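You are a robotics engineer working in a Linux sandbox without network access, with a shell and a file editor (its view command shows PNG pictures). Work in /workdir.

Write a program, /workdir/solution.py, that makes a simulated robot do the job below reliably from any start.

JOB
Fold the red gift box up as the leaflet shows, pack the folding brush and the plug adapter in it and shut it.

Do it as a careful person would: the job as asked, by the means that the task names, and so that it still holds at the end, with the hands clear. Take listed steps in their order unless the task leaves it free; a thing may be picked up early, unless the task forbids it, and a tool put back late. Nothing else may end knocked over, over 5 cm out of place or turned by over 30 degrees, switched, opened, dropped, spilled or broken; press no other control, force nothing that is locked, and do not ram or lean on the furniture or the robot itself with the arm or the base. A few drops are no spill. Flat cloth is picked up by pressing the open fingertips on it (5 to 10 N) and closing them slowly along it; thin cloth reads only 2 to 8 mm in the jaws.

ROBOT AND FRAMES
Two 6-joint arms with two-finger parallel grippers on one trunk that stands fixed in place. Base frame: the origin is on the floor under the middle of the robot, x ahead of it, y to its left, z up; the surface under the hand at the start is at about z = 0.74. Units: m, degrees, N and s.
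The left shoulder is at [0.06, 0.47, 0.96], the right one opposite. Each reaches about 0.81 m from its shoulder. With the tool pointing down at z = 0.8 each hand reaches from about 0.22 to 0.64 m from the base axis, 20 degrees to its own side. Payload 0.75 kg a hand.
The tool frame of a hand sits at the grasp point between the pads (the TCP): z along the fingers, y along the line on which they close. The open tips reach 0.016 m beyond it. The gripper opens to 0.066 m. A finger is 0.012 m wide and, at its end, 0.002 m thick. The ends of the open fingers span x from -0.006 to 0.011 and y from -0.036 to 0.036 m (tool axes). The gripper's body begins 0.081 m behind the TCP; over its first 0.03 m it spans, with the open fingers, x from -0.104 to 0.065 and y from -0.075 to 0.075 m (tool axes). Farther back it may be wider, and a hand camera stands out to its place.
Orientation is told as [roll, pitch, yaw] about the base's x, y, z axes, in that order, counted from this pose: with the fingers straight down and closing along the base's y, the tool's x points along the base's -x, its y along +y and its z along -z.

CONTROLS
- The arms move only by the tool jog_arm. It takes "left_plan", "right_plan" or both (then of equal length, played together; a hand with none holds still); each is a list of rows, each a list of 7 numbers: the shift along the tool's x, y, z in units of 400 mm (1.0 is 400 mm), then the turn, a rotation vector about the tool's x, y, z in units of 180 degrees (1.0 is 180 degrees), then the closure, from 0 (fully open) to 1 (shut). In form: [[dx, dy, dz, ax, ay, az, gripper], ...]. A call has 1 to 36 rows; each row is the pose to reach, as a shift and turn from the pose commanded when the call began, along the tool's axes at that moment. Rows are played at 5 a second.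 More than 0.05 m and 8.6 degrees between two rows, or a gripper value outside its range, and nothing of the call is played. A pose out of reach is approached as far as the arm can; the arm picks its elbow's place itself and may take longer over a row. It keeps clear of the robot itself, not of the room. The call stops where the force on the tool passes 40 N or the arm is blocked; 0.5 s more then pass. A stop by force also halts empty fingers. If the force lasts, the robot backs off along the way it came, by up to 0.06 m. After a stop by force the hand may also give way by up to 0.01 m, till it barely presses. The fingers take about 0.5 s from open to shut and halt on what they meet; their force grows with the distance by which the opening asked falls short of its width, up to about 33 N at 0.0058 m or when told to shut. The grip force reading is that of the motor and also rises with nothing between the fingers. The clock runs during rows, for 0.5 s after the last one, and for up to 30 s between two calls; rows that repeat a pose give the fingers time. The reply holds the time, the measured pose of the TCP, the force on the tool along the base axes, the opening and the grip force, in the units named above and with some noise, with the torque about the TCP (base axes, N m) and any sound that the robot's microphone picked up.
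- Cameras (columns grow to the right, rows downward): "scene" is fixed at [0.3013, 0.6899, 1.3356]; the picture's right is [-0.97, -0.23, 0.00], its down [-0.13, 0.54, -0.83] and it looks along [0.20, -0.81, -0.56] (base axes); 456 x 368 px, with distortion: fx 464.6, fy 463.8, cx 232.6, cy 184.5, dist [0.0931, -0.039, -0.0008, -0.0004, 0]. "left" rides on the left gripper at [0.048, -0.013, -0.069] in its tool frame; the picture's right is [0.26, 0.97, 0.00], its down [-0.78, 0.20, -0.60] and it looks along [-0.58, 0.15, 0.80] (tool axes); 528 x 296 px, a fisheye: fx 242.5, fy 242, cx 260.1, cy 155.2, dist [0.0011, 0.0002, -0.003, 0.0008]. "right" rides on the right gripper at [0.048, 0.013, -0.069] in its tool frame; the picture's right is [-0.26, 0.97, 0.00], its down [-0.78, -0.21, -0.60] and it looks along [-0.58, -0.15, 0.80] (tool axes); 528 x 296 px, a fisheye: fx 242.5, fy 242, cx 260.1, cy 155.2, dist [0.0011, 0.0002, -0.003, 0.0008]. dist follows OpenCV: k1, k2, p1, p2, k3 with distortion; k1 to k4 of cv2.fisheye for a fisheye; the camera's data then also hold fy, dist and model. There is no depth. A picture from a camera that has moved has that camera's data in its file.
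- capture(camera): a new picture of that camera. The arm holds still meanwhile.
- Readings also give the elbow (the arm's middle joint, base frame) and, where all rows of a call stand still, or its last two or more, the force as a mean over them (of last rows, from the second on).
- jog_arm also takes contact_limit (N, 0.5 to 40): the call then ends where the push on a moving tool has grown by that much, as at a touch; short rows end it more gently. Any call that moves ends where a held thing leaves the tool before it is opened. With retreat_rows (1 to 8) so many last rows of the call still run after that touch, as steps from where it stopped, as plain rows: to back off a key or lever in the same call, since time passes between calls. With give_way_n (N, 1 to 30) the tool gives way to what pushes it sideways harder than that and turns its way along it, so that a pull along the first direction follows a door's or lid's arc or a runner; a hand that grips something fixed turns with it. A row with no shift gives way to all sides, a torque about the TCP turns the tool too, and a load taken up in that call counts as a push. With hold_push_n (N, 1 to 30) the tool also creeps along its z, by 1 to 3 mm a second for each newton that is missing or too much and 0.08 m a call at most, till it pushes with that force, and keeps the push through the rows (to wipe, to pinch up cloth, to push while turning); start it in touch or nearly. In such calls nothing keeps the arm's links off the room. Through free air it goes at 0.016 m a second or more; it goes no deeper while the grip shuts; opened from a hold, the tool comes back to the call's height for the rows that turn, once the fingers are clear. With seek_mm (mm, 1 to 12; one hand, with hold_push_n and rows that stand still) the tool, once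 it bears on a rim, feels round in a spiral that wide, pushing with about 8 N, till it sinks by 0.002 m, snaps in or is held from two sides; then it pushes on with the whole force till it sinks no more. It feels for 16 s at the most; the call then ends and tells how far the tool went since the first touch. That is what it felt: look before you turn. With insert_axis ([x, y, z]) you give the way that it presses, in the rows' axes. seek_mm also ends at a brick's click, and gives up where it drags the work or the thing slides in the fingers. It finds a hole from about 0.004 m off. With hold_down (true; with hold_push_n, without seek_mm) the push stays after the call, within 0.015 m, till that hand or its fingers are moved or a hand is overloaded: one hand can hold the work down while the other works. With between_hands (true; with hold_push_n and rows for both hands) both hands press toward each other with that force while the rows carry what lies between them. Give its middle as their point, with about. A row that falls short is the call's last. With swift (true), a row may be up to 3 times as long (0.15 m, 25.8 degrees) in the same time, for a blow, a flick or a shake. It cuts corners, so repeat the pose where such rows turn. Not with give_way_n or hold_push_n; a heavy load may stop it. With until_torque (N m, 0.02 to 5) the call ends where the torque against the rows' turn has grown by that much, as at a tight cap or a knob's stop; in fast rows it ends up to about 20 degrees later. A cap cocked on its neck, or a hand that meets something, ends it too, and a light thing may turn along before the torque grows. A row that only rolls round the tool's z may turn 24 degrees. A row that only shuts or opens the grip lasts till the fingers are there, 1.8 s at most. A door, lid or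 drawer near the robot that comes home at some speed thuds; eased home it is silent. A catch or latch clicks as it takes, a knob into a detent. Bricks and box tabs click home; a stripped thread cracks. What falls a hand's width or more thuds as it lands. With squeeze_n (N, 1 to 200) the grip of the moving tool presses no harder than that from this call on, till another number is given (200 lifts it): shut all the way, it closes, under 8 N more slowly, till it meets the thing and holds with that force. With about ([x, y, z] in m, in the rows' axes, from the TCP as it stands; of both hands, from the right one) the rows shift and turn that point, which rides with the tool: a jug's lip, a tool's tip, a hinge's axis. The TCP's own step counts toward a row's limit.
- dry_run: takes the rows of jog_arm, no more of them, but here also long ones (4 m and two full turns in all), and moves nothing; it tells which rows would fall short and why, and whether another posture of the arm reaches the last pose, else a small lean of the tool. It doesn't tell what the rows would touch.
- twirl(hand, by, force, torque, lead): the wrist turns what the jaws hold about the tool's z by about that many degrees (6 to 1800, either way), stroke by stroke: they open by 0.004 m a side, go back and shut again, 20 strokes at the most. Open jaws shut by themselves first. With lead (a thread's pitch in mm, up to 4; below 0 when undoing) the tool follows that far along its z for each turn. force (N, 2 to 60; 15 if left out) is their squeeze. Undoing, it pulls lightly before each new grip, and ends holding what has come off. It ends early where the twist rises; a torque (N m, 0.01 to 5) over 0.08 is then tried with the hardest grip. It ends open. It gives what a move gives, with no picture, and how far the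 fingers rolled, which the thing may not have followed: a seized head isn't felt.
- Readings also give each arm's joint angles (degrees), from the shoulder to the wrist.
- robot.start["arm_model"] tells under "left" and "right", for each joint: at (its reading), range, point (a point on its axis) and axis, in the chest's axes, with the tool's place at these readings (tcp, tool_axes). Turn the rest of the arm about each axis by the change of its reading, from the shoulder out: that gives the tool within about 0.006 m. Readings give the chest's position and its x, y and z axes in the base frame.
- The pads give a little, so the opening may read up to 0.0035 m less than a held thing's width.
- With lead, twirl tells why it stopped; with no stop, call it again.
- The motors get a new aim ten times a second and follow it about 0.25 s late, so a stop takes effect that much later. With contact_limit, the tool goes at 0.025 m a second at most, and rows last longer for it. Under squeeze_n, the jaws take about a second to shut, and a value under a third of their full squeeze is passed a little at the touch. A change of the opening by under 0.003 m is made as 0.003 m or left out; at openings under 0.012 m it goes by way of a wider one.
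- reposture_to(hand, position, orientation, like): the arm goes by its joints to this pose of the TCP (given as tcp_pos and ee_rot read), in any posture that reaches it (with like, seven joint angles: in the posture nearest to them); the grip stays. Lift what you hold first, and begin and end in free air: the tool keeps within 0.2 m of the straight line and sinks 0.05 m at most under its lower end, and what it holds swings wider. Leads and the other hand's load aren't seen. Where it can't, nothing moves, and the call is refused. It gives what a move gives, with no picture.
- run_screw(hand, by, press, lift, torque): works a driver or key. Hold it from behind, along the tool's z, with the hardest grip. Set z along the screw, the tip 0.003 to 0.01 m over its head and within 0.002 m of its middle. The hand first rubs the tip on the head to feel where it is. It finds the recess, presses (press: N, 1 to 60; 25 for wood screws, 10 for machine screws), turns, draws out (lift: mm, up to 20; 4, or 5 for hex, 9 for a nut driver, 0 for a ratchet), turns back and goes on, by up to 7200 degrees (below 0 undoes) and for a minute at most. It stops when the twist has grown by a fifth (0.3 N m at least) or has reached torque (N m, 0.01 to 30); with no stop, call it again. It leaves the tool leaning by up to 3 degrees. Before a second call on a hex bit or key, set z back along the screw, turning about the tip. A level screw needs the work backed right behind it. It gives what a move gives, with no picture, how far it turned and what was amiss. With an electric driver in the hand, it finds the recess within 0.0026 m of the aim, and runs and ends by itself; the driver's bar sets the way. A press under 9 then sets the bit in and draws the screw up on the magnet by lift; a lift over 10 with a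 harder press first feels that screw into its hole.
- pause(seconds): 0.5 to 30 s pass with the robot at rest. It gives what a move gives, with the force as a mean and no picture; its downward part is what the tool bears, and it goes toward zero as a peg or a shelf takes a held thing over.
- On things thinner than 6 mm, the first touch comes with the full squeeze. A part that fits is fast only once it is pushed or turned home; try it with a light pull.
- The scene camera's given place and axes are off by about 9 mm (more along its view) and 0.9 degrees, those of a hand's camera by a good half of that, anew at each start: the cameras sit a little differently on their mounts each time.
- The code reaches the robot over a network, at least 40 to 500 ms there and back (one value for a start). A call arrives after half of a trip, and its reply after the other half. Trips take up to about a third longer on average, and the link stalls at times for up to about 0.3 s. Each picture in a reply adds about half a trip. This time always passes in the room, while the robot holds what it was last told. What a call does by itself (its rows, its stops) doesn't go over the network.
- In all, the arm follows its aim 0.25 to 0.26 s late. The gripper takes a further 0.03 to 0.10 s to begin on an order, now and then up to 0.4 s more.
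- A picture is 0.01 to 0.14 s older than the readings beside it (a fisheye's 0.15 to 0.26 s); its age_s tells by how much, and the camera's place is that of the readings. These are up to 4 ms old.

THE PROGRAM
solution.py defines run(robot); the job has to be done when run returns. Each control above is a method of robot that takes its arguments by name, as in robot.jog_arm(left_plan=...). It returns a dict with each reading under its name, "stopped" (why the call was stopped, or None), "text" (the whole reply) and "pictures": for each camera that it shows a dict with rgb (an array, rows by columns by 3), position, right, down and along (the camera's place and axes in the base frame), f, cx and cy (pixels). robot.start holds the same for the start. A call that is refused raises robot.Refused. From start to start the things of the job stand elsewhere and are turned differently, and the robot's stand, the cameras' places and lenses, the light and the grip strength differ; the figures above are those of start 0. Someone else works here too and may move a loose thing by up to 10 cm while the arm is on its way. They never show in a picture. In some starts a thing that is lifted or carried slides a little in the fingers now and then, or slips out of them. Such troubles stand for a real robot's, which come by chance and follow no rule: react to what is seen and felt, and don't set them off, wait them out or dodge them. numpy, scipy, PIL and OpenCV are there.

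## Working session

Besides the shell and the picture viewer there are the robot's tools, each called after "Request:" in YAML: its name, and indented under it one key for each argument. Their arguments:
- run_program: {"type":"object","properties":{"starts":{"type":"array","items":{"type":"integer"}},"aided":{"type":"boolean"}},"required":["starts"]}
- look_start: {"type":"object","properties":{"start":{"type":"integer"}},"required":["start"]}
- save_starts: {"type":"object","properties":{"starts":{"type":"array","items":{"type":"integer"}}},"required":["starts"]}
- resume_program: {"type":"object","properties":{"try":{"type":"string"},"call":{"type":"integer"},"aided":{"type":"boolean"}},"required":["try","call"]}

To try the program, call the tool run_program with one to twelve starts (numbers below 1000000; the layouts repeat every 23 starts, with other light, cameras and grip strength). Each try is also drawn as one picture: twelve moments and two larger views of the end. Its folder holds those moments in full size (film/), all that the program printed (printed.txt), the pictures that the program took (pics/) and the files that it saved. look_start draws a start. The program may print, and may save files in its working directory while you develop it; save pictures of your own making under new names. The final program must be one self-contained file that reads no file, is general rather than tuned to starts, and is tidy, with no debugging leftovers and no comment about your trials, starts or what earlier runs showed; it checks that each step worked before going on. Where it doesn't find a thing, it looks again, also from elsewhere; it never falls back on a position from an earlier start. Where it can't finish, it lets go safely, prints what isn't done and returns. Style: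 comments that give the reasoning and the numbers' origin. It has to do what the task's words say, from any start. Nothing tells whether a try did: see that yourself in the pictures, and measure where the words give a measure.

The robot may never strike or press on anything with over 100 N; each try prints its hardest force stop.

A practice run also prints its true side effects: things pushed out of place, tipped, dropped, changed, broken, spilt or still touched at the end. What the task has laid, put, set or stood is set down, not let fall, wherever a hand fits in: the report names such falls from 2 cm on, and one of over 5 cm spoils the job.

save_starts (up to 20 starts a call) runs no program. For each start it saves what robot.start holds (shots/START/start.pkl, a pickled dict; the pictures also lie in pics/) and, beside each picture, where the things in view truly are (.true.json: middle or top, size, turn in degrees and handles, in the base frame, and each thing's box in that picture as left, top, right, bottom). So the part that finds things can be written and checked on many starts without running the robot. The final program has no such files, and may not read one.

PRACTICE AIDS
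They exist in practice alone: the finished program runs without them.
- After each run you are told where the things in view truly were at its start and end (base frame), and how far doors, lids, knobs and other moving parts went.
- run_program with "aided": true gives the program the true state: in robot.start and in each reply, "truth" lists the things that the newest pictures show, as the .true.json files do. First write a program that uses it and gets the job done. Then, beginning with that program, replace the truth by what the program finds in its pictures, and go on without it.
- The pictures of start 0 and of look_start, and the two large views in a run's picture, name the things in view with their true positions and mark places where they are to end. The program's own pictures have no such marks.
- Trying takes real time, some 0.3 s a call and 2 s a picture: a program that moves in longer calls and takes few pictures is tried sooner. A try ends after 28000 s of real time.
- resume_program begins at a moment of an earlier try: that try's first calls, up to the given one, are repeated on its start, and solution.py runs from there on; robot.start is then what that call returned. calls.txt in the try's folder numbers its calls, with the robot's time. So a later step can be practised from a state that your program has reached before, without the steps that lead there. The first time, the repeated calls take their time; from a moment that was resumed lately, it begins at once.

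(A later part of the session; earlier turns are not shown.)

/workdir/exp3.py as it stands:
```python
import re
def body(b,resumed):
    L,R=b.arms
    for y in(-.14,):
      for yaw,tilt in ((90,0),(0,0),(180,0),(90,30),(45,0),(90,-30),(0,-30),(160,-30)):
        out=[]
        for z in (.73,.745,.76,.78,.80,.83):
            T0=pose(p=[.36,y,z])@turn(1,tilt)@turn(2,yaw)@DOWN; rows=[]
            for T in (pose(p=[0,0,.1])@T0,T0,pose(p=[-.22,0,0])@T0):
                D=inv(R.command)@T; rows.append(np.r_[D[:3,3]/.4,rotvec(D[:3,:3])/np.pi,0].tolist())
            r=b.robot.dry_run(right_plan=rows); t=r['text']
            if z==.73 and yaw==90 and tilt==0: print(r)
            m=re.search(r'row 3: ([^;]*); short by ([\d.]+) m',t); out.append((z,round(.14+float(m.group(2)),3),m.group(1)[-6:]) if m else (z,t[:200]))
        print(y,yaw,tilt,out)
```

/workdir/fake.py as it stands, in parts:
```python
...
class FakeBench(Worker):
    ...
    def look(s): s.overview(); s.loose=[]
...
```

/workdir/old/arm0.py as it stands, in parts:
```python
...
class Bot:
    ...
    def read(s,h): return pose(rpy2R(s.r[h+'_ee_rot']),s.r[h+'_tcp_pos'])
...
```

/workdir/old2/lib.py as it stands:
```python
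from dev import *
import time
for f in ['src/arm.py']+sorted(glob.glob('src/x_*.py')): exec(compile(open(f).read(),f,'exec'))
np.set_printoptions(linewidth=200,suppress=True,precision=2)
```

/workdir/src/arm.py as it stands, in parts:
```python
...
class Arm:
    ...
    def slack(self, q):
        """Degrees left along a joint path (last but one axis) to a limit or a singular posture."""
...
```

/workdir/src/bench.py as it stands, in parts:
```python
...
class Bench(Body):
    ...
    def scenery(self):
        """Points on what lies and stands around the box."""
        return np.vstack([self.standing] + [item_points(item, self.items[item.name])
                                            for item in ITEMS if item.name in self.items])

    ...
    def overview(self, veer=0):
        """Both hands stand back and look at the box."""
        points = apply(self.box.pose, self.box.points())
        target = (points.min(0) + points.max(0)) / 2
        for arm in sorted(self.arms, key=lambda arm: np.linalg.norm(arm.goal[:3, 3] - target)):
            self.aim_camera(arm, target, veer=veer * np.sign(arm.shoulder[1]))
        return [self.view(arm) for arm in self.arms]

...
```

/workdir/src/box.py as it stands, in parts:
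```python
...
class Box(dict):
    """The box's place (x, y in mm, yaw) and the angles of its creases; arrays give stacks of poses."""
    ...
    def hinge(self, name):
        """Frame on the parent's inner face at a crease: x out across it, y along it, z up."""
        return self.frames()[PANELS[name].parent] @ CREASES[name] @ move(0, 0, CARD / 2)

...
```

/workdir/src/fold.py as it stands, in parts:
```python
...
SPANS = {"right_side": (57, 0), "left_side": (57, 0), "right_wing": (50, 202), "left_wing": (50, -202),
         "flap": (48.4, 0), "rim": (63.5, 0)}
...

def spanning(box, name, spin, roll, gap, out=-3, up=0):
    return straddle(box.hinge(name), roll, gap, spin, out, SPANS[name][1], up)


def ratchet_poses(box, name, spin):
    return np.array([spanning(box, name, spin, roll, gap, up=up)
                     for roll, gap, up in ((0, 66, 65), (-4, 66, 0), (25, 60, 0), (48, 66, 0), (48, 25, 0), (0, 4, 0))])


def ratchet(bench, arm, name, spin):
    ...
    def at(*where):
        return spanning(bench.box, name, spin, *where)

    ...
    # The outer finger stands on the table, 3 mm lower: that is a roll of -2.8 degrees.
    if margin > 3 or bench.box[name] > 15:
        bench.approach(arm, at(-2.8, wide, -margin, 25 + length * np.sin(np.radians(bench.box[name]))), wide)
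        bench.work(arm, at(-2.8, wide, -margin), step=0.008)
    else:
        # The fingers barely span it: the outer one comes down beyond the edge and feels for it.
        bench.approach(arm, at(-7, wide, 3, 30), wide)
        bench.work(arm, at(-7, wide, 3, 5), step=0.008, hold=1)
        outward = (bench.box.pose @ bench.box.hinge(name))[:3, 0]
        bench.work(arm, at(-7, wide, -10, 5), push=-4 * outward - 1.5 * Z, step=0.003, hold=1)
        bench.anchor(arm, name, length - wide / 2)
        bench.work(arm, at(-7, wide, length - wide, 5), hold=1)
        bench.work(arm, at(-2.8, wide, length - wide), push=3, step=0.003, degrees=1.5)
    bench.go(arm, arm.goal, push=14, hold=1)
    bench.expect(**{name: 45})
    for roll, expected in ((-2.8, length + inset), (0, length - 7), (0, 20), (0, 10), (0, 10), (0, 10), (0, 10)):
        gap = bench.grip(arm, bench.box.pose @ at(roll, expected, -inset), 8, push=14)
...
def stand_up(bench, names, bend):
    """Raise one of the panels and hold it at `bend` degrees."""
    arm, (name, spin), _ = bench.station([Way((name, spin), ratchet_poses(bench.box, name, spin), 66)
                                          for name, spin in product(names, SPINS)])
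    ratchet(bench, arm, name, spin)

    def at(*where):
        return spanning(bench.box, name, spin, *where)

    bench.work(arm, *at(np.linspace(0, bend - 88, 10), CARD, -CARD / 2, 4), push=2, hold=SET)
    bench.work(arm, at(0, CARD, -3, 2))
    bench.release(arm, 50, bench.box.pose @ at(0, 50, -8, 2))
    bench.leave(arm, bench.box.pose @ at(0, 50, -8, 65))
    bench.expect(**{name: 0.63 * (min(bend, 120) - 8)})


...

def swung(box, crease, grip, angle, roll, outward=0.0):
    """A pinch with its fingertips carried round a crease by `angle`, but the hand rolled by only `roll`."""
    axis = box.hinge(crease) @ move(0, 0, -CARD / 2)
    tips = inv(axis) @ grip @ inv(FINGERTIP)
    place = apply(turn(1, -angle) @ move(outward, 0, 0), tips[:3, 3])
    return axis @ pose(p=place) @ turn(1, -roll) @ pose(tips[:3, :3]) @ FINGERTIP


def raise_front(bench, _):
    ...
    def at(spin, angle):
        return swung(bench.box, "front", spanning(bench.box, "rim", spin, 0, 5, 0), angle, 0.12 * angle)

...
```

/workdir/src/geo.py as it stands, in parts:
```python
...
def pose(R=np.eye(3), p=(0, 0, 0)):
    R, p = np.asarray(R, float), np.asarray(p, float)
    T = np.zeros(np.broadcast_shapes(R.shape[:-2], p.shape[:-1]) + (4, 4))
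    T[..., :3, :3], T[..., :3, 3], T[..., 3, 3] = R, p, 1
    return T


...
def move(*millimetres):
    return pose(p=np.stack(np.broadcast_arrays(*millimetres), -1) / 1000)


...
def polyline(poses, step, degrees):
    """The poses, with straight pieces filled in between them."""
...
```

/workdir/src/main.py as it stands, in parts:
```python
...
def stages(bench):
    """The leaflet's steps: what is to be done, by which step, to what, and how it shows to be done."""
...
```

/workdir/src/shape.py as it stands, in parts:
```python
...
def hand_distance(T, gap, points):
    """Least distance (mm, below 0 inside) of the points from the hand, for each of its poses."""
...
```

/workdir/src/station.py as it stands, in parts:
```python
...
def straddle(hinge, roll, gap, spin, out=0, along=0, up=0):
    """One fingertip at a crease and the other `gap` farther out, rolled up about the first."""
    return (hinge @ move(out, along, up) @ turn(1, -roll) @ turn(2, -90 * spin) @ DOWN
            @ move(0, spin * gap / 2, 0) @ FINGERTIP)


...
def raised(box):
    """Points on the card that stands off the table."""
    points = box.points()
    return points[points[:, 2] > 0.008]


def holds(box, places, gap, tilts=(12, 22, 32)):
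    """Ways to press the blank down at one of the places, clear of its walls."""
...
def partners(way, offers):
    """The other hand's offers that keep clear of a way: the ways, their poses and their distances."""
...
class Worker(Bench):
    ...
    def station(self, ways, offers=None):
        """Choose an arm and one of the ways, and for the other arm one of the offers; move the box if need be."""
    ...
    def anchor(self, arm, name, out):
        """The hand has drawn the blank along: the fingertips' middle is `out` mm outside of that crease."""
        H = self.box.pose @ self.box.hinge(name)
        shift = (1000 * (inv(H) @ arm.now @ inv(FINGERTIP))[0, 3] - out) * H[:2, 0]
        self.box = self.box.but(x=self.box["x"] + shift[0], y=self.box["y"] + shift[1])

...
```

```bash
cd /workdir && cat src/vision.py src/calibrate.py
```

```text
# ------------------------------------------------------------ seeing the box
# The box is found by laying its model on the red in the pictures: first by area, which
# works from far off, then edge by edge, which is good to a fraction of a pixel.

def edge_table():
    """All panels' borders in 5 mm pieces: panel number, start, middle, direction, and whether red."""
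    rows = []
    for number, panel in enumerate(PANELS.values()):
        starts, ways = border(panel.corners, 5)
        rows.append((np.full(len(starts), number), starts / 1000, (starts + np.roll(starts, -1, 0)) / 2000, ways))
    number, starts, middles, ways = map(np.concatenate, zip(*rows))
    # Edges cut across the flutes show the brown core, so only the face beside them is red.
    return number, starts, middles, np.c_[ways, 0 * number], np.abs(ways[:, 1]) < 0.5


EDGE_PANEL, EDGE_START, EDGE_MIDDLE, EDGE_WAY, EDGE_RED = edge_table()
EDGE_CUTS = np.flatnonzero(np.diff(EDGE_PANEL)) + 1


class View:
    """A picture, the camera's true pose, and which pixels are surely card or surely not."""

    def __init__(self, pic, camera, robot_parts=()):
        self.pic, self.camera = pic, camera
        self.rgb = cv2.GaussianBlur(pic["rgb"].astype(np.float32), (0, 0), 0.7)
        self.size = np.array(self.rgb.shape[1::-1])
        self.red = self.rgb[..., 0] - self.rgb[..., 1:].max(2)
        parts = [apply(inv(camera), part) for part in robot_parts]
        hulls = [cv2.convexHull(project(pic, p[p[:, 2] > 0.01]).astype(np.float32))[:, 0]
                 for p in parts if (p[:, 2] > 0.01).any()]
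        self.open = 1.0 - cv2.dilate(self.fill(hulls), np.ones((15, 15)))
        if pic["model"] == "fisheye":         # its picture ends in a circle
            rows, columns = np.indices(self.open.shape)
            self.open[np.hypot(columns - pic["cx"], rows - pic["cy"]) > 1.05 * pic["f"]] = 0
        # Card has 0.5 to 0.6 of this share, lit or in shadow; wood and a warmly lit mat stay under 0.27.
        share = self.red / (self.rgb[..., 0] + 25)
        light = self.rgb[..., 1:].mean(2)
        clear = (share < 0.23) & (light > 0.25 * np.percentile(light, 92))
        self.vote = (self.open * (1.0 * (share > 0.33) - clear)).astype(np.float32)

    def fill(self, polygons, zoom=1):
        mask = np.zeros(self.size[::-1] * zoom, np.uint8)
        for polygon in polygons:
            corners = ((np.clip(polygon, -900, 1500) + 0.5) * zoom - 0.5) * 16
            cv2.fillPoly(mask, [corners.round().astype(np.int32)], 1, shift=4)
        return mask

    def pixels(self, points):
        """Where points of the room appear, and whether that is within the picture and not behind the robot."""
        points = apply(inv(self.camera), points)
        uv = project(self.pic, points)
        within = (points[..., 2] > 0.01) & (uv > 2).all(-1) & (uv < self.size - 3).all(-1)
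        column, row = np.moveaxis(np.clip(uv, 0, self.size - 1).astype(int), -1, 0)
        return uv, within & (self.open[row, column] > 0)

    def at(self, image, points):
        """An image's values at a table of points of the room; NaN where they aren't seen."""
        uv, seen = self.pixels(points)
        return np.where(seen, sample(image, uv), np.nan)


def panel_frames(box, camera):
    return inv(camera) @ box.pose @ np.array(list(box.frames().values()))


def on_panels(frames, number, points):
    return (frames[number, :3, :3] @ points[..., None])[..., 0] + frames[number, :3, 3]


def edge_height(frames, depth):
    """Height in the flat card of the red edge: depth 0 is the face toward the camera, 1 the other."""
    inner_face_seen = inv(frames)[EDGE_PANEL, 2, 3] > 0
    return np.where(inner_face_seen, 1 - depth * EDGE_RED, depth * EDGE_RED) * CARD / 1000


def silhouette(view, frames, depths=(0,), zoom=1):
    polygons = []
    for depth in depths:
        points = on_panels(frames, EDGE_PANEL, np.c_[EDGE_START, edge_height(frames, depth)])
        polygons += [uv for uv, z in zip(np.split(project(view.pic, points), EDGE_CUTS),
                                         np.split(points[:, 2], EDGE_CUTS)) if z.max() > 0]
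    return view.fill(polygons, zoom)


def outline(view, frames):
    """The model's edge points that lie on its outline: panel number, flat place, pixel, outward normal."""
    mask = silhouette(view, frames, (0, 0.5, 1), zoom=3)
    keep = np.r_[np.ones_like(EDGE_RED), EDGE_RED]
    number, way = np.r_[EDGE_PANEL, EDGE_PANEL][keep], np.r_[EDGE_WAY, EDGE_WAY][keep]
    flat = np.vstack([np.c_[EDGE_MIDDLE, edge_height(frames, depth)] for depth in (0, 1)])[keep]
    points = on_panels(frames, number, flat)
    uv = project(view.pic, points)
    along = project(view.pic, on_panels(frames, number, flat + way / 1000)) - uv
    normal = unit(along[:, ::-1] * (1, -1) + 1e-9)
    free = [sample(mask, (uv[:, None] + k * normal[:, None] * [[0.6], [3], [5]] + 0.5) * 3 - 0.5).max(1) == 0
            for k in (1, -1)]
    ok = (free[0] != free[1]) & (points[:, 2] > 0.01) & (uv > 4).all(1) & (uv < view.size - 5).all(1)
    return number[ok], flat[ok], uv[ok], (normal * np.where(free[0], 1, -1)[:, None])[ok]


def match(view, frames, reach):
    """For each outline point the nearest step from card to background, up to `reach` pixels away."""
    number, flat, uv, normal = outline(view, frames)
    if not len(uv):
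        return number, flat, uv, normal
    steps = np.arange(-reach - 3, reach + 3.1, 0.5)
    line = uv[:, None] + normal[:, None] * steps[:, None]
    red, vote, offsets = sample(view.red, line), sample(view.vote, line), steps[6:-6]
    drop = (red[:, 4:-8] - red[:, 8:-4]) * (vote[:, :-12] > 0.5) * (vote[:, 12:] < -0.5)
    best = np.clip(np.argmax(drop * (1 - 0.4 * np.abs(offsets) / reach), 1), 1, len(offsets) - 2)
    a, b, c = (drop[np.arange(len(uv)), best + k] for k in (-1, 0, 1))
    offset = offsets[best] + np.clip(0.25 * (a - c) / (a - 2 * b + c - 1e-9), -0.25, 0.25)
    ok = (b > 8) & (a > 0) & (c > 0) & (b >= a) & (b >= c)
    return number[ok], flat[ok], (uv + normal * offset[:, None])[ok], normal[ok]


def climb(score, x, count, sizes):
    """Compass search in the first `count` numbers of x."""
    best = score(x)
    for size in sizes:
        for _ in range(8):
            before = best
            for step in np.vstack([np.eye(len(x))[:count], -np.eye(len(x))[:count]]) * size:
                value = score(x + step)
                if value > best:
                    best, x = value, x + step
            if best == before:
                break
    return x


def fit_area(views, state, x, count, scans=()):
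    """Fit by area. state(x) gives the panels' frames in each view; x is in standard deviations."""
    areas = [max(silhouette(view, frames).sum(), 2000) for view, frames in zip(views, state(x))]

    def score(x):
        covered = [cv2.sumElems(view.vote * silhouette(view, frames))[0] for view, frames in zip(views, state(x))]
        return np.mean(np.divide(covered, areas)) - 0.001 * np.abs(x).sum()

    x = climb(score, x, count, (2, 1))
    for i, values in scans:
        x = max([x] + [np.where(np.arange(len(x)) == i, value, x) for value in values], key=score)
    return climb(score, x, count, (1, 0.5, 0.25))


def fit_edges(views, state, x, reaches=(10, 5, 3, 2)):
    """Fit by edges. Gives x, its information matrix, and how many points of the outline were met."""
    for reach in reaches:
        found = [match(view, frames, reach) for view, frames in zip(views, state(x))]

        def misses(x):
            return np.concatenate([((project(view.pic, on_panels(frames, number, flat)) - uv) * normal).sum(1)
                                   for view, frames, (number, flat, uv, normal) in zip(views, state(x), found)] + [x])

        fit = least_squares(misses, x, loss="cauchy", f_scale=max(reach / 4, 0.7), max_nfev=6)
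        x = fit.x
    return x, fit.jac.T @ fit.jac, int((np.abs(fit.fun[:-len(x)]) < 1.5).sum())


def mismatch(views, box):
    """Card missing well inside the model's outline, or seen just outside it, as a share of its area."""
    wrong = area = 0
    for view in views:
        mask = silhouette(view, panel_frames(box, view.camera), (0, 1))
        inner, outer, around = (op(mask, np.ones((n, n))) for op, n in ((cv2.erode, 5), (cv2.dilate, 5), (cv2.dilate, 41)))
        wrong += np.sum(inner * (view.vote < 0)) + np.sum((around - outer) * (view.vote > 0))
        area += np.sum(mask * view.open)
    return wrong / area if area > 1500 else 1.0


def see_box(views, box, loose=(), shift=12.0):
    """Fit the box to the views. It may have shifted (mm); `loose` creases may be at any angle."""
    spread = {"x": shift, "y": shift, "yaw": shift / 3, **dict.fromkeys(loose, 12.0)}
    count = len(spread)
    # A crease that was never bent is flat; the others may have crept by a few degrees.
    spread.update({name: 2.0 for name in PANELS if box[name] and name not in spread})

    def model(x):
        return box.but(**{name: box[name] + spread[name] * value for name, value in zip(spread, x)})

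    def state(x):
        return [panel_frames(model(x), view.camera) for view in views]

    scans = [(3 + i, (np.arange(-15, 111, 15) - box[name]) / spread[name]) for i, name in enumerate(loose)]
    return model(fit_edges(views, state, fit_area(views, state, np.zeros(len(spread)), count, scans))[0])


def locate_camera(view, box):
    """The camera's pose in the box's frame and its information matrix, or None if too little is seen."""
    spread = np.array([0.03, 0.03, 0.03, 0.01, 0.01, 0.01])

    def state(x):
        return [panel_frames(box, view.camera @ twist(x * spread))]

    x, information, met = fit_edges([view], state, fit_area([view], state, np.zeros(6), 6), (20, 10, 5, 3, 2))
    if met < 60:
        return None
    return inv(box.pose) @ view.camera @ twist(x * spread), information / np.outer(spread, spread)


def search_box(views, box, distance, angle):
    """The place within that distance (mm) and angle at which most of the model lies on red, and that share."""
    points = np.random.default_rng(0).permutation(box.points())
    votes = [cv2.blur(view.vote, (5, 5)) for view in views]

    def best_near(x, y, yaw, ticks, count):
        x, y = np.add(list(product(ticks, ticks)), (x, y)).T
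        placed = apply(box.but(x=x, y=y, yaw=yaw).pose, points[:count])
        shares = np.clip(np.nansum([view.at(v, placed) for view, v in zip(views, votes)], 0), -1, 1).mean(1)
        return shares.max(), x[shares.argmax()], y[shares.argmax()], yaw

    coarse = [best_near(box["x"], box["y"], box["yaw"] + yaw, np.arange(-distance, distance + 1, 20), 250)
              for yaw in range(-angle, angle + 1, 12)]
    share, x, y, yaw = max(best_near(x, y, yaw + more, np.arange(-24, 25, 6), 2000)
                           for _, x, y, yaw in sorted(coarse)[-6:] for more in (-4, 0, 4))
    return box.but(x=x, y=y, yaw=wrap(yaw)), share


# ------------------------------------------------------------- calibration
# The flat blank is a known target: each picture of it tells where a hand's camera truly
# is, and a dozen of them give the 18 errors of that arm.

# How large the errors come (rad, m): base, joint zeros of shoulder to wrist, camera mount.
ERROR_SIZES = np.repeat([0.01, 0.005, 0.015, 0.05, 0.008, 0.005], 3)
# What those errors can't explain, such as play and flexing (rad, m).
PLAY = np.repeat([0.004, 0.0008], 3)

Sight = namedtuple("Sight", "q camera weight")


def small_twists(D):
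    return np.concatenate([rotvec(D[..., :3, :3]), D[..., :3, 3]], -1)


def sight_of(view, box):
    found = locate_camera(view, box)
    if found:
        doubt = np.linalg.inv(found[1]) + np.diag(PLAY ** 2)
        return Sight(view.pic["q"], found[0], np.linalg.cholesky(np.linalg.inv(doubt)).T)


def fit_errors(sights, box):
    """Set the arms' errors from their sights. Gives the blank's place and each arm's number of good sights."""
    stacks = {arm: [np.array(column) for column in zip(*rows)] for arm, rows in sights.items() if rows}

    def split(x):
        return box.but(x=x[0], y=x[1], yaw=x[2]), x[3:].reshape(-1, 18) * ERROR_SIZES

    def misses(x):
        placed, errors = split(x)
        return [(weight @ small_twists(inv(placed.pose @ camera) @ arm.camera(q, err))[..., None])[..., 0]
                for (arm, (q, camera, weight)), err in zip(stacks.items(), errors)]

    x = np.concatenate([[box["x"], box["y"], box["yaw"]]] + [arm.err / ERROR_SIZES for arm in stacks])
    x = least_squares(lambda x: np.r_[np.vstack(misses(x)).ravel(), x[3:]], x, loss="cauchy", f_scale=2.5,
                      ftol=1e-4).x
    placed, errors = split(x)
    for arm, err in zip(stacks, errors):
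        arm.err = err
    return placed, [int(np.sum(np.linalg.norm(miss, axis=1) < 6)) for miss in misses(x)]


def telling_postures(arm, pic, box, things, count, seed):
    """Postures over the blank that together tell the most about the arm's errors, in a short order."""
    random, n = np.random.default_rng(seed).uniform, 5000
    aims = apply(box.pose, np.c_[random(-0.12, 0.12, n), random(-0.15, 0.25, n), np.zeros(n)])
    T = (pose(p=aims) @ turn(2, arm.heading(aims) + random(-70, 70, n)) @ turn(1, -random(0, 60, n)) @ DOWN
         @ turn(2, random(-180, 180, n)) @ turn(1, 12) @ move(0, 0, -random(110, 230, n)))
    q = arm.ik(T)
    near = np.linalg.norm(T[:, :2, 3] - apply(box.pose, mm(0, 50, 0))[:2], axis=1) < 0.23
    high = apply(T, hand_points(66)[::3])[..., 2].min(1) > TABLE + 0.085
    q = q[(arm.slack(q[:, None]) > 10) & near & high & (T[:, 0, 3] > 0.2)]
    cameras = arm.camera(q)
    # The fingers fill the lower two fifths of the picture.
    uv = project(pic, apply(inv(cameras) @ box.pose, box.points()[::20]))
    seen = ((uv > 0) & (uv < np.multiply(pic["rgb"].shape[1::-1], (1, 0.6)))).all(-1).mean(1)
    q = q[np.argsort(-seen)[:250]]
    q = q[arm.clearance(q, 66, things) > 50]
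    steps = [small_twists(inv(arm.camera(q)) @ arm.camera(q, arm.err + step)) for step in np.diag(ERROR_SIZES) / 100]
    J = np.stack(steps, -1) * 100 / PLAY[:, None]
    gains, known, chosen = np.swapaxes(J, 1, 2) @ J, np.eye(18), []
    for _ in range(count):
        worth = np.linalg.slogdet(known + gains)[1]
        worth[chosen] = 0
        chosen.append(worth.argmax())
        known = known + gains[chosen[-1]]
    return sorted(q[chosen], key=lambda q: q[3] + q[5])
```

```bash
cd /workdir && cat src/room.py src/items.py
```

```text
# ---------------------------------------------------------------- the room

# The table seen from above, in cells of 4 mm.
CELL = 0.004
CELLS = np.stack(np.meshgrid(np.arange(0, 0.9, CELL), np.arange(-0.7, 0.7, CELL), TABLE, indexing="ij"), -1)[:, :, 0]


def mean_seen(values, extra=1e-6):
    """Mean over the views that saw something; `extra` more views are taken to have seen nothing there."""
    return np.nansum(values, 0) / (np.isfinite(values).sum(0) + extra)


def brightness(view):
    return np.log(view.rgb[..., 1:].mean(2) + 10)


def greenness(view):
    """0.1 to 0.25 on the green mat, over 0.45 on the brush, about 0 or less on the rest."""
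    green = (view.rgb[..., 1] - view.rgb[..., 0]) / (view.rgb[..., 1] + 25)
    # The lightest things, table and paper, are white: what they show is the camera's cast.
    light = view.rgb.min(2)
    return green - np.clip(np.median(green[light >= np.percentile(light, 90)]), -0.1, 0.1)


def table_edge(views, box):
    """y of the table's right edge: the sharpest straight fall in brightness on that side of the box."""
    light = np.array([view.at(brightness(view), CELLS) for view in views])
    falls = mean_seen(light[:, :, 2:] - light[:, :, :-2], 0.3)[int(0.25 / CELL):int(0.72 / CELL)]
    y = CELLS[0, 1:-1, 1]
    return y[np.argmax(np.median(falls, 0) * (y < box["y"] / 1000 - 0.05))]


def neighbour_heights(views):
    """Heights of what stands on the green mat next door: its cells that no picture shows green."""
    green = np.array([view.at(greenness(view), CELLS) for view in views])
    card = mean_seen([view.at(view.vote, CELLS) for view in views]) > 0.3
    mat = (green > 0.075) & (green < 0.35)
    mostly = mean_seen(np.where(np.isfinite(green), mat, np.nan)) > 0.5
    count, _, boxes, _ = cv2.connectedComponentsWithStats(cv2.morphologyEx(mostly.astype(np.uint8), cv2.MORPH_OPEN,
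                                                                           np.ones((3, 3))))
    heights = np.zeros(CELLS.shape[:2])
    boxes = boxes[1:][boxes[1:, 4] * CELL ** 2 > 0.004]
    if len(boxes):
        column, row = boxes[:, :2].min(0) + 3
        # The pegs along its side are under 0.055 m high; farther in stands a bowl of 0.11 m.
        heights[row:, column:] = 0.055
        heights[row + 15:, column + 32:] = 0.12
        bare = (mat.sum(0) >= 2) | mostly | card
        heights *= cv2.morphologyEx(np.uint8(~bare), cv2.MORPH_OPEN, np.ones((3, 3))) | (heights > 0.1)
    return heights


def cells_of(points):
    index = ((points[..., :2] - CELLS[0, 0, :2]) / CELL + 0.5).astype(int)
    return tuple(np.moveaxis(np.clip(index, 0, np.subtract(CELLS.shape[:2], 1)), -1, 0))


def distance_map(points):
    """For each cell its distance (mm) from the nearest of the points, seen from above."""
    free = np.ones(CELLS.shape[:2], np.uint8)
    free[cells_of(points)] = 0
    return 1000 * CELL * cv2.distanceTransform(free, cv2.DIST_L2, 5)


def standing_points(heights):
    """Points on the tops of what stands within the arms' reach, 12 mm apart."""
    tops = (CELLS + heights[..., None] * Z)[::3, ::3][heights[::3, ::3] > 0]
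    return tops[(tops[:, 0] < 0.8) & (np.abs(tops[:, 1]) < 0.55)]


# ---------------------------------------------------------- seeing the items
# An item's frame stands on the table under the middle of its body, x along it. It is
# found by probes: pairs of places just inside and outside the edges of its faces, of
# which one must be lighter (or greener) than the other.

GLARE = np.log(255)               # brightness of an overexposed patch, which hides edges
Item = namedtuple("Item", "name size reach quarters channel contrast probes")


def tealness(view):
    return np.maximum(greenness(view) - 0.2, 0)


def face_probes(middle, u, v, sign, share=0.8):
    """Probes (place, way out, face's normal, sign) round a face with half sides u and v."""
    normal = unit(np.cross(u, v))
    return [(middle + k * a + t * b, k * unit(a), normal, sign)
            for a, b in ((u, v), (v, u)) for k in (1, -1)
            for t in np.linspace(-share, share, 2 + int(np.linalg.norm(b) / 8))]


def adapter_probes(length, width, height):
    """Its top is lighter than all around it; its sides and its two prongs are darker."""
    u, v, w = np.diag([length, width, height]) / 2
    probes = face_probes(2 * w, u, v, 1)
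    for out, along in ((u, v), (v, -u), (-u, -v), (-v, u)):
        probes += face_probes(out + w, along, w, -1, 0.6)
    return probes + [(np.array([x, y + k, height / 2]), 1.5 * k * Y, Z, -1)
                     for x in (28, 32, 36) for y in (-9, 9) for k in (-1, 1)]


def probe_table(probes):
    return [np.array(column, float) for column in zip(*probes)]


# Sizes in mm from the pictures; `reach` is along x, prongs included; `quarters` are the turns to tell apart.
ADAPTER = Item("plug adapter", (45.5, 37.5, 22), 41, range(4), brightness, 0.15,
               probe_table(adapter_probes(45.5, 37.5, 22)))
BRUSH = Item("folding brush", (96, 41, 20), 48, range(1), tealness, 0.15,
             probe_table(face_probes(20 * Z, 47.5 * X, 19.5 * Y, 1, 0.6)))
ITEMS = ADAPTER, BRUSH


def item_points(item, T):
    """Points on the item's top."""
    corners = np.array([(-1, -1), (1, -1), (1, 1), (-1, 1)]) * (item.reach, item.size[1] / 2)
    return apply(T, face(corners) + (item.size[2] - CARD / 2) / 1000 * Z)


def nearness(view, points):
    """A picture counts by how large things appear in it."""
    return (0.3 / np.linalg.norm(points - view.camera[:3, 3], axis=-1)) ** 2


def item_scores(item, views, images, T, width):
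    """How well the item fits at each pose (0 to 1), with probes that reach `width` mm to either side."""
    place, way, normal, sign = item.probes
    inner, outer = (apply(T, (place + k * width * way) / 1000) for k in (-1, 1))
    total, weights = 0, 0
    for view, image in zip(views, images):
        inside, outside = view.at(image, inner), view.at(image, outer)
        step = np.tanh(sign * (inside - outside) / item.contrast)
        facing = np.maximum(unit(apply(inv(T), view.camera[:3, 3])) @ normal.T, 0)
        weight = np.isfinite(step) * facing * nearness(view, T[:, None, :3, 3])
        weight[np.minimum(inside, outside) > GLARE] *= 0.3
        total, weights = total + np.nansum(weight * step, 1), weights + weight.sum(1)
    return total / (weights + 0.05 * len(place))


def likely_poses(item, views, images, allowed):
    """The allowed places where, seen from above, there is most of a step on all sides of the item's top."""
    rows, columns = np.nonzero(allowed)
    tops = np.float32([view.at(image, CELLS + item.size[2] / 1000 * Z) for view, image in zip(views, images)])
    near = np.float32([nearness(view, CELLS[rows, columns]) for view in views])
    slopes = np.stack(np.gradient(tops, axis=(1, 2)), -1)
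    best, yaws = np.zeros(CELLS.shape[:2], np.float32), np.zeros(CELLS.shape[:2])
    for yaw in range(0, 180, 15):
        R, sides = turn(2, yaw)[:2, :2], []
        for axis in (0, 1):
            steps = np.tanh(2 * slopes @ np.float32(R[:, axis]) / item.contrast)
            for k in (1, -1):
                places = [k * R[:, axis] * item.size[axis] + t * R[:, 1 - axis] * item.size[1 - axis]
                          for t in (-0.6, 0, 0.6)]
                side = np.mean([np.roll(steps, -np.round(p / 2000 / CELL).astype(int), (1, 2))[:, rows, columns]
                                for p in places], 0)
                sides.append(-k * np.nansum(near * side, 0) / (np.sum(near * np.isfinite(side), 0) + 0.3))
        score = np.mean(sides, 0) + np.min(sides, 0)
        better = score > best[rows, columns]
        best[rows[better], columns[better]], yaws[rows[better], columns[better]] = score[better], yaw
    peaks = np.nonzero((best == cv2.dilate(best, np.ones((9, 9)))) & (best > 0))
    return (pose(p=CELLS[peaks]) @ turn(2, yaws[peaks]))[np.argsort(-best[peaks])[:5]]


def find_item(item, views, allowed):
    """The item's best pose on the allowed cells, and its score."""
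    images = [item.channel(view).astype(np.float32) for view in views]
    found = [(0, np.eye(4))]
    for T, quarter in product(likely_poses(item, views, images, allowed), item.quarters):
        T = T @ turn(2, 90 * quarter)
        for shift, angle, width in ((3, 5, 3), (1, 1.5, 2)):
            x, y, yaw = np.array(list(product(range(-2, 3), repeat=3))).T
            tried = T @ move(shift * x, shift * y, 0) @ turn(2, angle * yaw)
            scores = item_scores(item, views, images, tried, width)
            T = tried[scores.argmax()]
        found.append((scores.max(), T))
    score, T = max(found, key=lambda pair: pair[0])
    return T, score
```

View /workdir/start0/pics/000_scene.png

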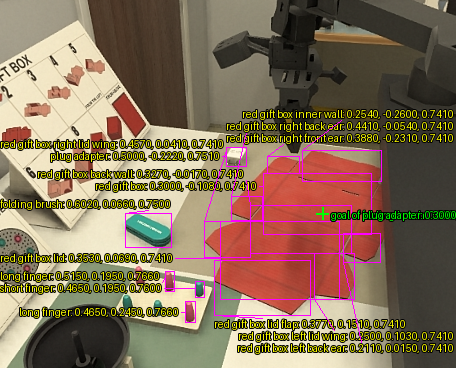

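```bash
cd /workdir && cat > t.py <<'E'
from fake import *
_go=FakeBench.go
def go(s,arm,*poses,**k):
    try: return _go(s,arm,*poses,**k)
    except Trouble:
        q=arm.ik(polyline([arm.goal,*poses],.015,5)); print(len(poses)); print(np.degrees(q)); raise
FakeBench.go=go
n=int(sys.argv[1]); b=FakeBench(n); b.overview()
for name,step,names,done in stages(b):
    while todo:=[k for k in names if not done(k)]: step(b,todo); b.look()
E
time python3 t.py 5 2>&1 | tail -40
```

```text
 [ 49.85  58.16  67.94 -29.54  82.86  51.31]
 [ 51.39  60.99  63.78 -31.61  88.34  51.94]
 [ 52.78  63.99  59.42 -33.72  93.83  52.11]
 [ 53.16  64.44  58.19 -33.84  95.06  51.92]
 [ 53.55  64.97  56.87 -33.97  96.3   51.72]
 [ 53.95  65.58  55.45 -34.11  97.56  51.51]
 [ 54.35  66.26  53.95 -34.25  98.84  51.29]
 [ 54.76  67.03  52.36 -34.4  100.12  51.06]
 [ 55.17  67.87  50.67 -34.57 101.42  50.81]
 [ 55.57  68.8   48.88 -34.76 102.73  50.54]
 [ 55.98  69.81  47.   -34.96 104.05  50.25]
 [ 56.38  70.9   45.01 -35.18 105.38  49.94]
 [ 56.77  72.08  42.91 -35.42 106.72  49.59]
 [ 57.15  73.35  40.7  -35.7  108.08  49.21]
 [ 57.53  74.72  38.36 -36.   109.46  48.79]
 [ 57.89  76.19  35.87 -36.35 110.86  48.32]
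 [ 58.25  77.77  33.23 -36.73 112.3   47.78]
 [ 58.59  79.47  30.39 -37.18 113.78  47.16]
 [ 58.91  81.32  27.3  -37.69 115.32  46.45]
 [ 59.22  83.36  23.89 -38.29 116.96  45.59]
 [ 59.51  85.66  20.   -39.03 118.74  44.52]
 [ 59.79  88.38  15.3  -39.99 120.79  43.1 ]
 [ 60.05  92.14   8.55 -41.49 123.57  40.78]
 [ 60.29    nan    nan    nan    nan    nan]]
Traceback (most recent call last):
  File "/workdir/t.py", line 10, in <module>
    while todo:=[k for k in names if not done(k)]: step(b,todo); b.look()
                                                   ~~~~^^^^^^^^
  File "src/fold.py", line 157, in raise_front
    bench.work(arm, *at(spin, np.linspace(0, 90, 22)), hold=SET)
    ~~~~~~~~~~^^^^^^^^^^^^^^^^^^^^^^^^^^^^^^^^^^^^^^^^^^^^^^^^^^
  File "src/station.py", line 192, in work
    self.go(arm, *self.box.pose @ np.array(poses), **how)
    ~~~~~~~^^^^^^^^^^^^^^^^^^^^^^^^^^^^^^^^^^^^^^^^^^^^^^
  File "/workdir/t.py", line 4, in go
    try: return _go(s,arm,*poses,**k)
                ~~~^^^^^^^^^^^^^^^^^^
  File "src/arm.py", line 231, in go
    raise Trouble(f"the {arm.hand} arm cannot follow its path")
lib.Trouble: the right arm cannot follow its path
real	0m6.982s
user	0m7.055s
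sys	0m0.095s
```

```bash
cd /workdir && python3 - <<'E'
import re
p='src/fold.py'; s=open(p).read()
s=s.replace('''def spanning(box, name, spin, roll, gap, out=-3, up=0):
    return straddle(box.hinge(name), roll, gap, spin, out, SPANS[name][1], up)''','''def spanning(name, spin, roll, gap, out=-3, up=0):
    return straddle(FLAT.hinge(name), roll, gap, spin, out, SPANS[name][1], up)''')
s=s.replace('def ratchet_poses(box, name, spin)','def ratchet_poses(name, spin)').replace('spanning(box, name','spanning(name').replace('spanning(bench.box, ','spanning(').replace('ratchet_poses(bench.box, ','ratchet_poses(')
s=s.replace('def swung(box, crease','def swung(crease').replace('axis = box.hinge(crease)','axis = FLAT.hinge(crease)').replace('swung(bench.box, ','swung(')
s=s.replace('(bench.box.pose @ bench.box.hinge(name))[:3, 0]','(bench.box.pose @ FLAT.hinge(name))[:3, 0]')
open(p,'w').write(s)
p='src/station.py'; s=open(p).read()
s=s.replace('H = self.box.pose @ self.box.hinge(name)','H = self.box.pose @ FLAT.hinge(name)')
open(p,'w').write(s)
p='src/box.py'; s=open(p).read()
s+='\n\nFLAT = Box()\n'
open(p,'w').write(s)
E
(time python3 fake.py 8 0 1 & python3 fake.py 4 5 10; wait) 2>&1 | tail -40
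```

```text
8 11s shifts 5 rows 2239 |rsiR(400,-170,-0)R|osiRpR|feaRRpR(355,-170,-0)R|rfrR|rin(355,-130,-0)Rpp|rwiL(325,-270,-20)R|rbap(250,-50,-20)pL|pitfetchfetchfetchFAIL the plug adapter could not be brought within reach @pack_item
4 13s shifts 7 rows 2332 |rsi(370,-110,40)R(340,-130,20)R|osiRR|feaRR(385,-130,20)pR(340,-50,20)pL|rfrR|rinRp|rwi(340,-130,20)L(325,-270,-20)R|rbap(250,-50,-20)pL|pitfetchfetchpfetchFAIL the plug adapter could not be brought within reach @pack_item
5 10s shifts 5 rows 2313 |rsipLpL|osiLpL|feaLpLR(370,-110,30)R|rfr(385,-110,10)R|rin(385,-90,10)Rpp|rwiL(400,-90,0)L|rba(340,-10,-10)pL|pitfetchfetchfetchFAIL the plug adapter could not be brought within reach @pack_item
0 14s shifts 6 rows 2332 |rsiR(337,-35,13)p(370,30,40)pL|osiLpL|feaLRpL(310,10,10)pR|rfrR|rinRp|rwi(280,-50,-10)L(250,-190,-40)R|rba(250,-50,-20)pL|pitfetchfetchfetchFAIL the plug adapter could not be brought within reach @pack_item
10 11s shifts 5 rows 2265 |rsiR(415,-210,-10)pR|osiRpR|feaRRpRR|rfr(340,-170,-0)R|rinRp|rwi(340,-170,10)pL(325,-270,-20)pR|rbap(250,-50,-20)pL|pitfetchfetchfetchFAIL the plug adapter could not be brought within reach @pack_item
1 10s shifts 5 rows 2158 |rsiR(385,-50,-30)pR|osiRpR|feapLRR(310,-70,-40)R|rfr(340,-50,-30)R|rin(340,-30,-0)Rpp|rwiL(340,-30,-20)L|rbapL|pitfetchfetchfetchFAIL the plug adapter could not be brought within reach @pack_item

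real	0m37.724s
user	0m37.369s
sys	0m0.084s
```

```bash
cd /workdir && cat > t.py <<'E'
from fake import *
n=int(sys.argv[1]); b=FakeBench(n); b.overview()
b.box=b.box.but(x=330,y=-60,yaw=8,**dict.fromkeys(SIDES+EARS,89),front=90,rim=81,inner=98,left_wing=69,right_wing=69)
def at(spin, angle, roll=0.0):
    grip = spanning("flap", spin, 0, CARD, -CARD / 2)
    return swung("back", grip, angle, roll, np.minimum(angle / 3, 3))
for spin in SPINS:
  P=np.array([*ratchet_poses("flap", spin), *at(spin, np.linspace(0, 95, 6)), at(spin, 42, 52), at(spin, 44, 15) @ move(0, 0, -60)])
  for arm in b.arms:
    q=arm.ik(b.box.pose@P); print(arm.hand,spin,arm.slack(q[:,None]),hand_distance(b.box.pose@P,3,b.scenery()))
    if arm.hand=='left' : print(np.degrees(q))
  w=Way(spin,P,CARD,slice(6,None)); o=partners(w,holds(b.box,BASE_PLACES,10)); print(len(o[0]),o[2].max())
b.box=b.box.but(flap=52,back=40,lid=2)
card=raised(b.box)
for item in ITEMS:
  for slot in SLOTS[item.name]:
    place=move(*slot,CARD); print(item.name,slot,[round(hand_distance(move(0,0,np.array([80,40,0]))@place@G,item.size[1]+7,card).min()) for G in NEAT_GRASPS[:24]])
E
time python3 t.py 8 2>&1 | tail -60
```

```text
left 1 [37.31 20.91 58.62 30.91 29.88 29.14 29.03 39.33 50.6  56.84 45.19 19.63  4.05 35.  ] [ 82.2   52.35  60.26  63.44  63.44  65.3   65.37 101.23 145.91 172.94 206.55 240.49 149.22 191.18]
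[[-47.48  25.9  108.79   0.    45.31 -55.48]
 [-46.02  34.99 112.95  -4.86  28.91 -49.83]
 [-54.82  46.94  89.45  12.14  66.62 -69.92]
 [-58.73  61.47  68.78  17.14  95.09 -72.38]
 [-59.34  65.45  63.86  16.73  96.12 -72.56]
 [-50.18  38.81 104.05   0.    37.14 -58.18]
 [-50.1   38.72 104.25   0.    37.03 -58.1 ]
 [-50.69  31.05 101.62   0.    47.33 -58.69]
 [-52.85  28.85  92.55   0.    58.6  -60.85]
 [-55.68  32.21  78.63   0.    69.16 -63.68]
 [-58.54  40.64  60.19   0.    79.17 -66.54]
 [-61.04  54.73  34.63   0.    90.64 -69.04]
 [-61.68  65.85  40.97  18.81 121.95 -66.94]
 [-57.76  37.51  65.21   6.1   91.   -66.39]]
right 1 [-99.   -99.   -99.     7.84  10.18 -99.   -99.   -99.   -99.   -99.    -9.8   29.76  26.5  -99.  ] [ 82.2   52.35  60.26  63.44  63.44  65.3   65.37 101.23 145.91 172.94 206.55 240.49 149.22 191.18]
156 38.44084167480469
left -1 [37.02 20.46 58.35 31.17 30.16 28.75 28.65 39.02 50.33 57.11 46.02 20.89  4.39 35.24] [114.7   97.48  91.44  92.47  92.47  93.24  93.28 127.56 145.91 172.94 206.55 240.49 149.22 191.18]
[[-48.3   25.43 109.55  -0.    45.02 123.7 ]
 [-46.86  34.61 113.74  -4.83  28.46 129.32]
 [-55.54  46.59  90.17  11.86  66.35 109.47]
 [-59.37  61.12  69.55  16.68  94.83 107.03]
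 [-59.97  65.09  64.66  16.28  95.84 106.85]
 [-50.97  38.45 104.79  -0.    36.75 121.03]
 [-50.89  38.35 105.    -0.    36.65 121.11]
 [-51.48  30.62 102.36  -0.    47.02 120.52]
 [-53.6   28.39  93.28  -0.    58.33 118.4 ]
 [-56.38  31.74  79.37  -0.    68.89 115.62]
 [-59.18  40.15  61.02  -0.    78.83 112.82]
 [-61.63  54.04  35.89  -0.    90.07 110.37]
 [-62.26  65.3   42.07  18.22 121.61 112.25]
 [-58.42  37.02  66.01   5.94  90.76 112.94]]
right -1 [-99.   -99.   -99.     9.83  10.14 -99.   -99.   -99.   -99.   -99.    -2.08  31.46   0.59 -99.  ] [114.7   97.48  91.44  92.47  92.47  93.24  93.28 127.56 145.91 172.94 206.55 240.49 149.22 191.18]
156 38.44084167480469
plug adapter (-33, -20) [-4, -4, -5, -5, -5, -5, -5, -5, -6, -5, 3, 3, -10, -10, -6, -6, -6, -5, 3, 3, -10, -10, 3, 3]
plug adapter (33, -20) [-4, -4, -5, -5, -5, -5, -5, -6, -5, -5, 3, 3, -10, -10, -5, -6, -6, -6, 3, 3, -10, -10, 3, 3]
folding brush (-18, 30) [-2, -6, -6, -7, 1, -3, -7, -9, 4, 1, -2, -6, -1, -1, -8, -9, 7, 4, -5, -6, -1, -2, 1, -3]
folding brush (0, 30) [11, 11, 11, 7, 7, 11, 7, 3, 3, 7, 11, 11, 13, 13, 4, -1, -1, 4, 11, 7, 13, 10, 7, 11]
folding brush (18, 30) [-6, -2, -3, 1, -7, -6, 1, 4, -9, -7, -6, -2, -1, -1, 4, 7, -9, -8, -3, 1, 0, 3, -6, -5]
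real	0m2.190s
user	0m2.251s
sys	0m0.098s
```

```bash
cd /workdir && grep -n -i "adapter" explib.py exp2.py exp3.py runs/0{55,56,60}_start8/devlib_used.py | head -20; ls runs | tail -20
```

```text
explib.py:180:    return pose(p=[t['centre'][0],t['centre'][1],TABLE])@turn(2,t['yaw']+(90 if 'adapter' in t['name'] else 0))
runs/055_start8/devlib_used.py:710:    return pose(p=[t['centre'][0],t['centre'][1],TABLE])@turn(2,t['yaw']+(90 if 'adapter' in t['name'] else 0))
runs/055_start8/devlib_used.py:808:    pack(b,'plug adapter',(40,-20),38)
runs/056_start8/devlib_used.py:710:    return pose(p=[t['centre'][0],t['centre'][1],TABLE])@turn(2,t['yaw']+(90 if 'adapter' in t['name'] else 0))
runs/056_start8/devlib_used.py:803:    pack(b,'plug adapter',(40,-20),38)
runs/060_start8/devlib_used.py:710:    return pose(p=[t['centre'][0],t['centre'][1],TABLE])@turn(2,t['yaw']+(90 if 'adapter' in t['name'] else 0))
062_start8
063_start8
064_start1
064_start10
064_start14
064_start21
064_start5
064_start8
065_start0
065_start1
065_start10
065_start11
065_start2
065_start3
065_start4
065_start5
065_start6
065_start7
065_start8
065_start9
```

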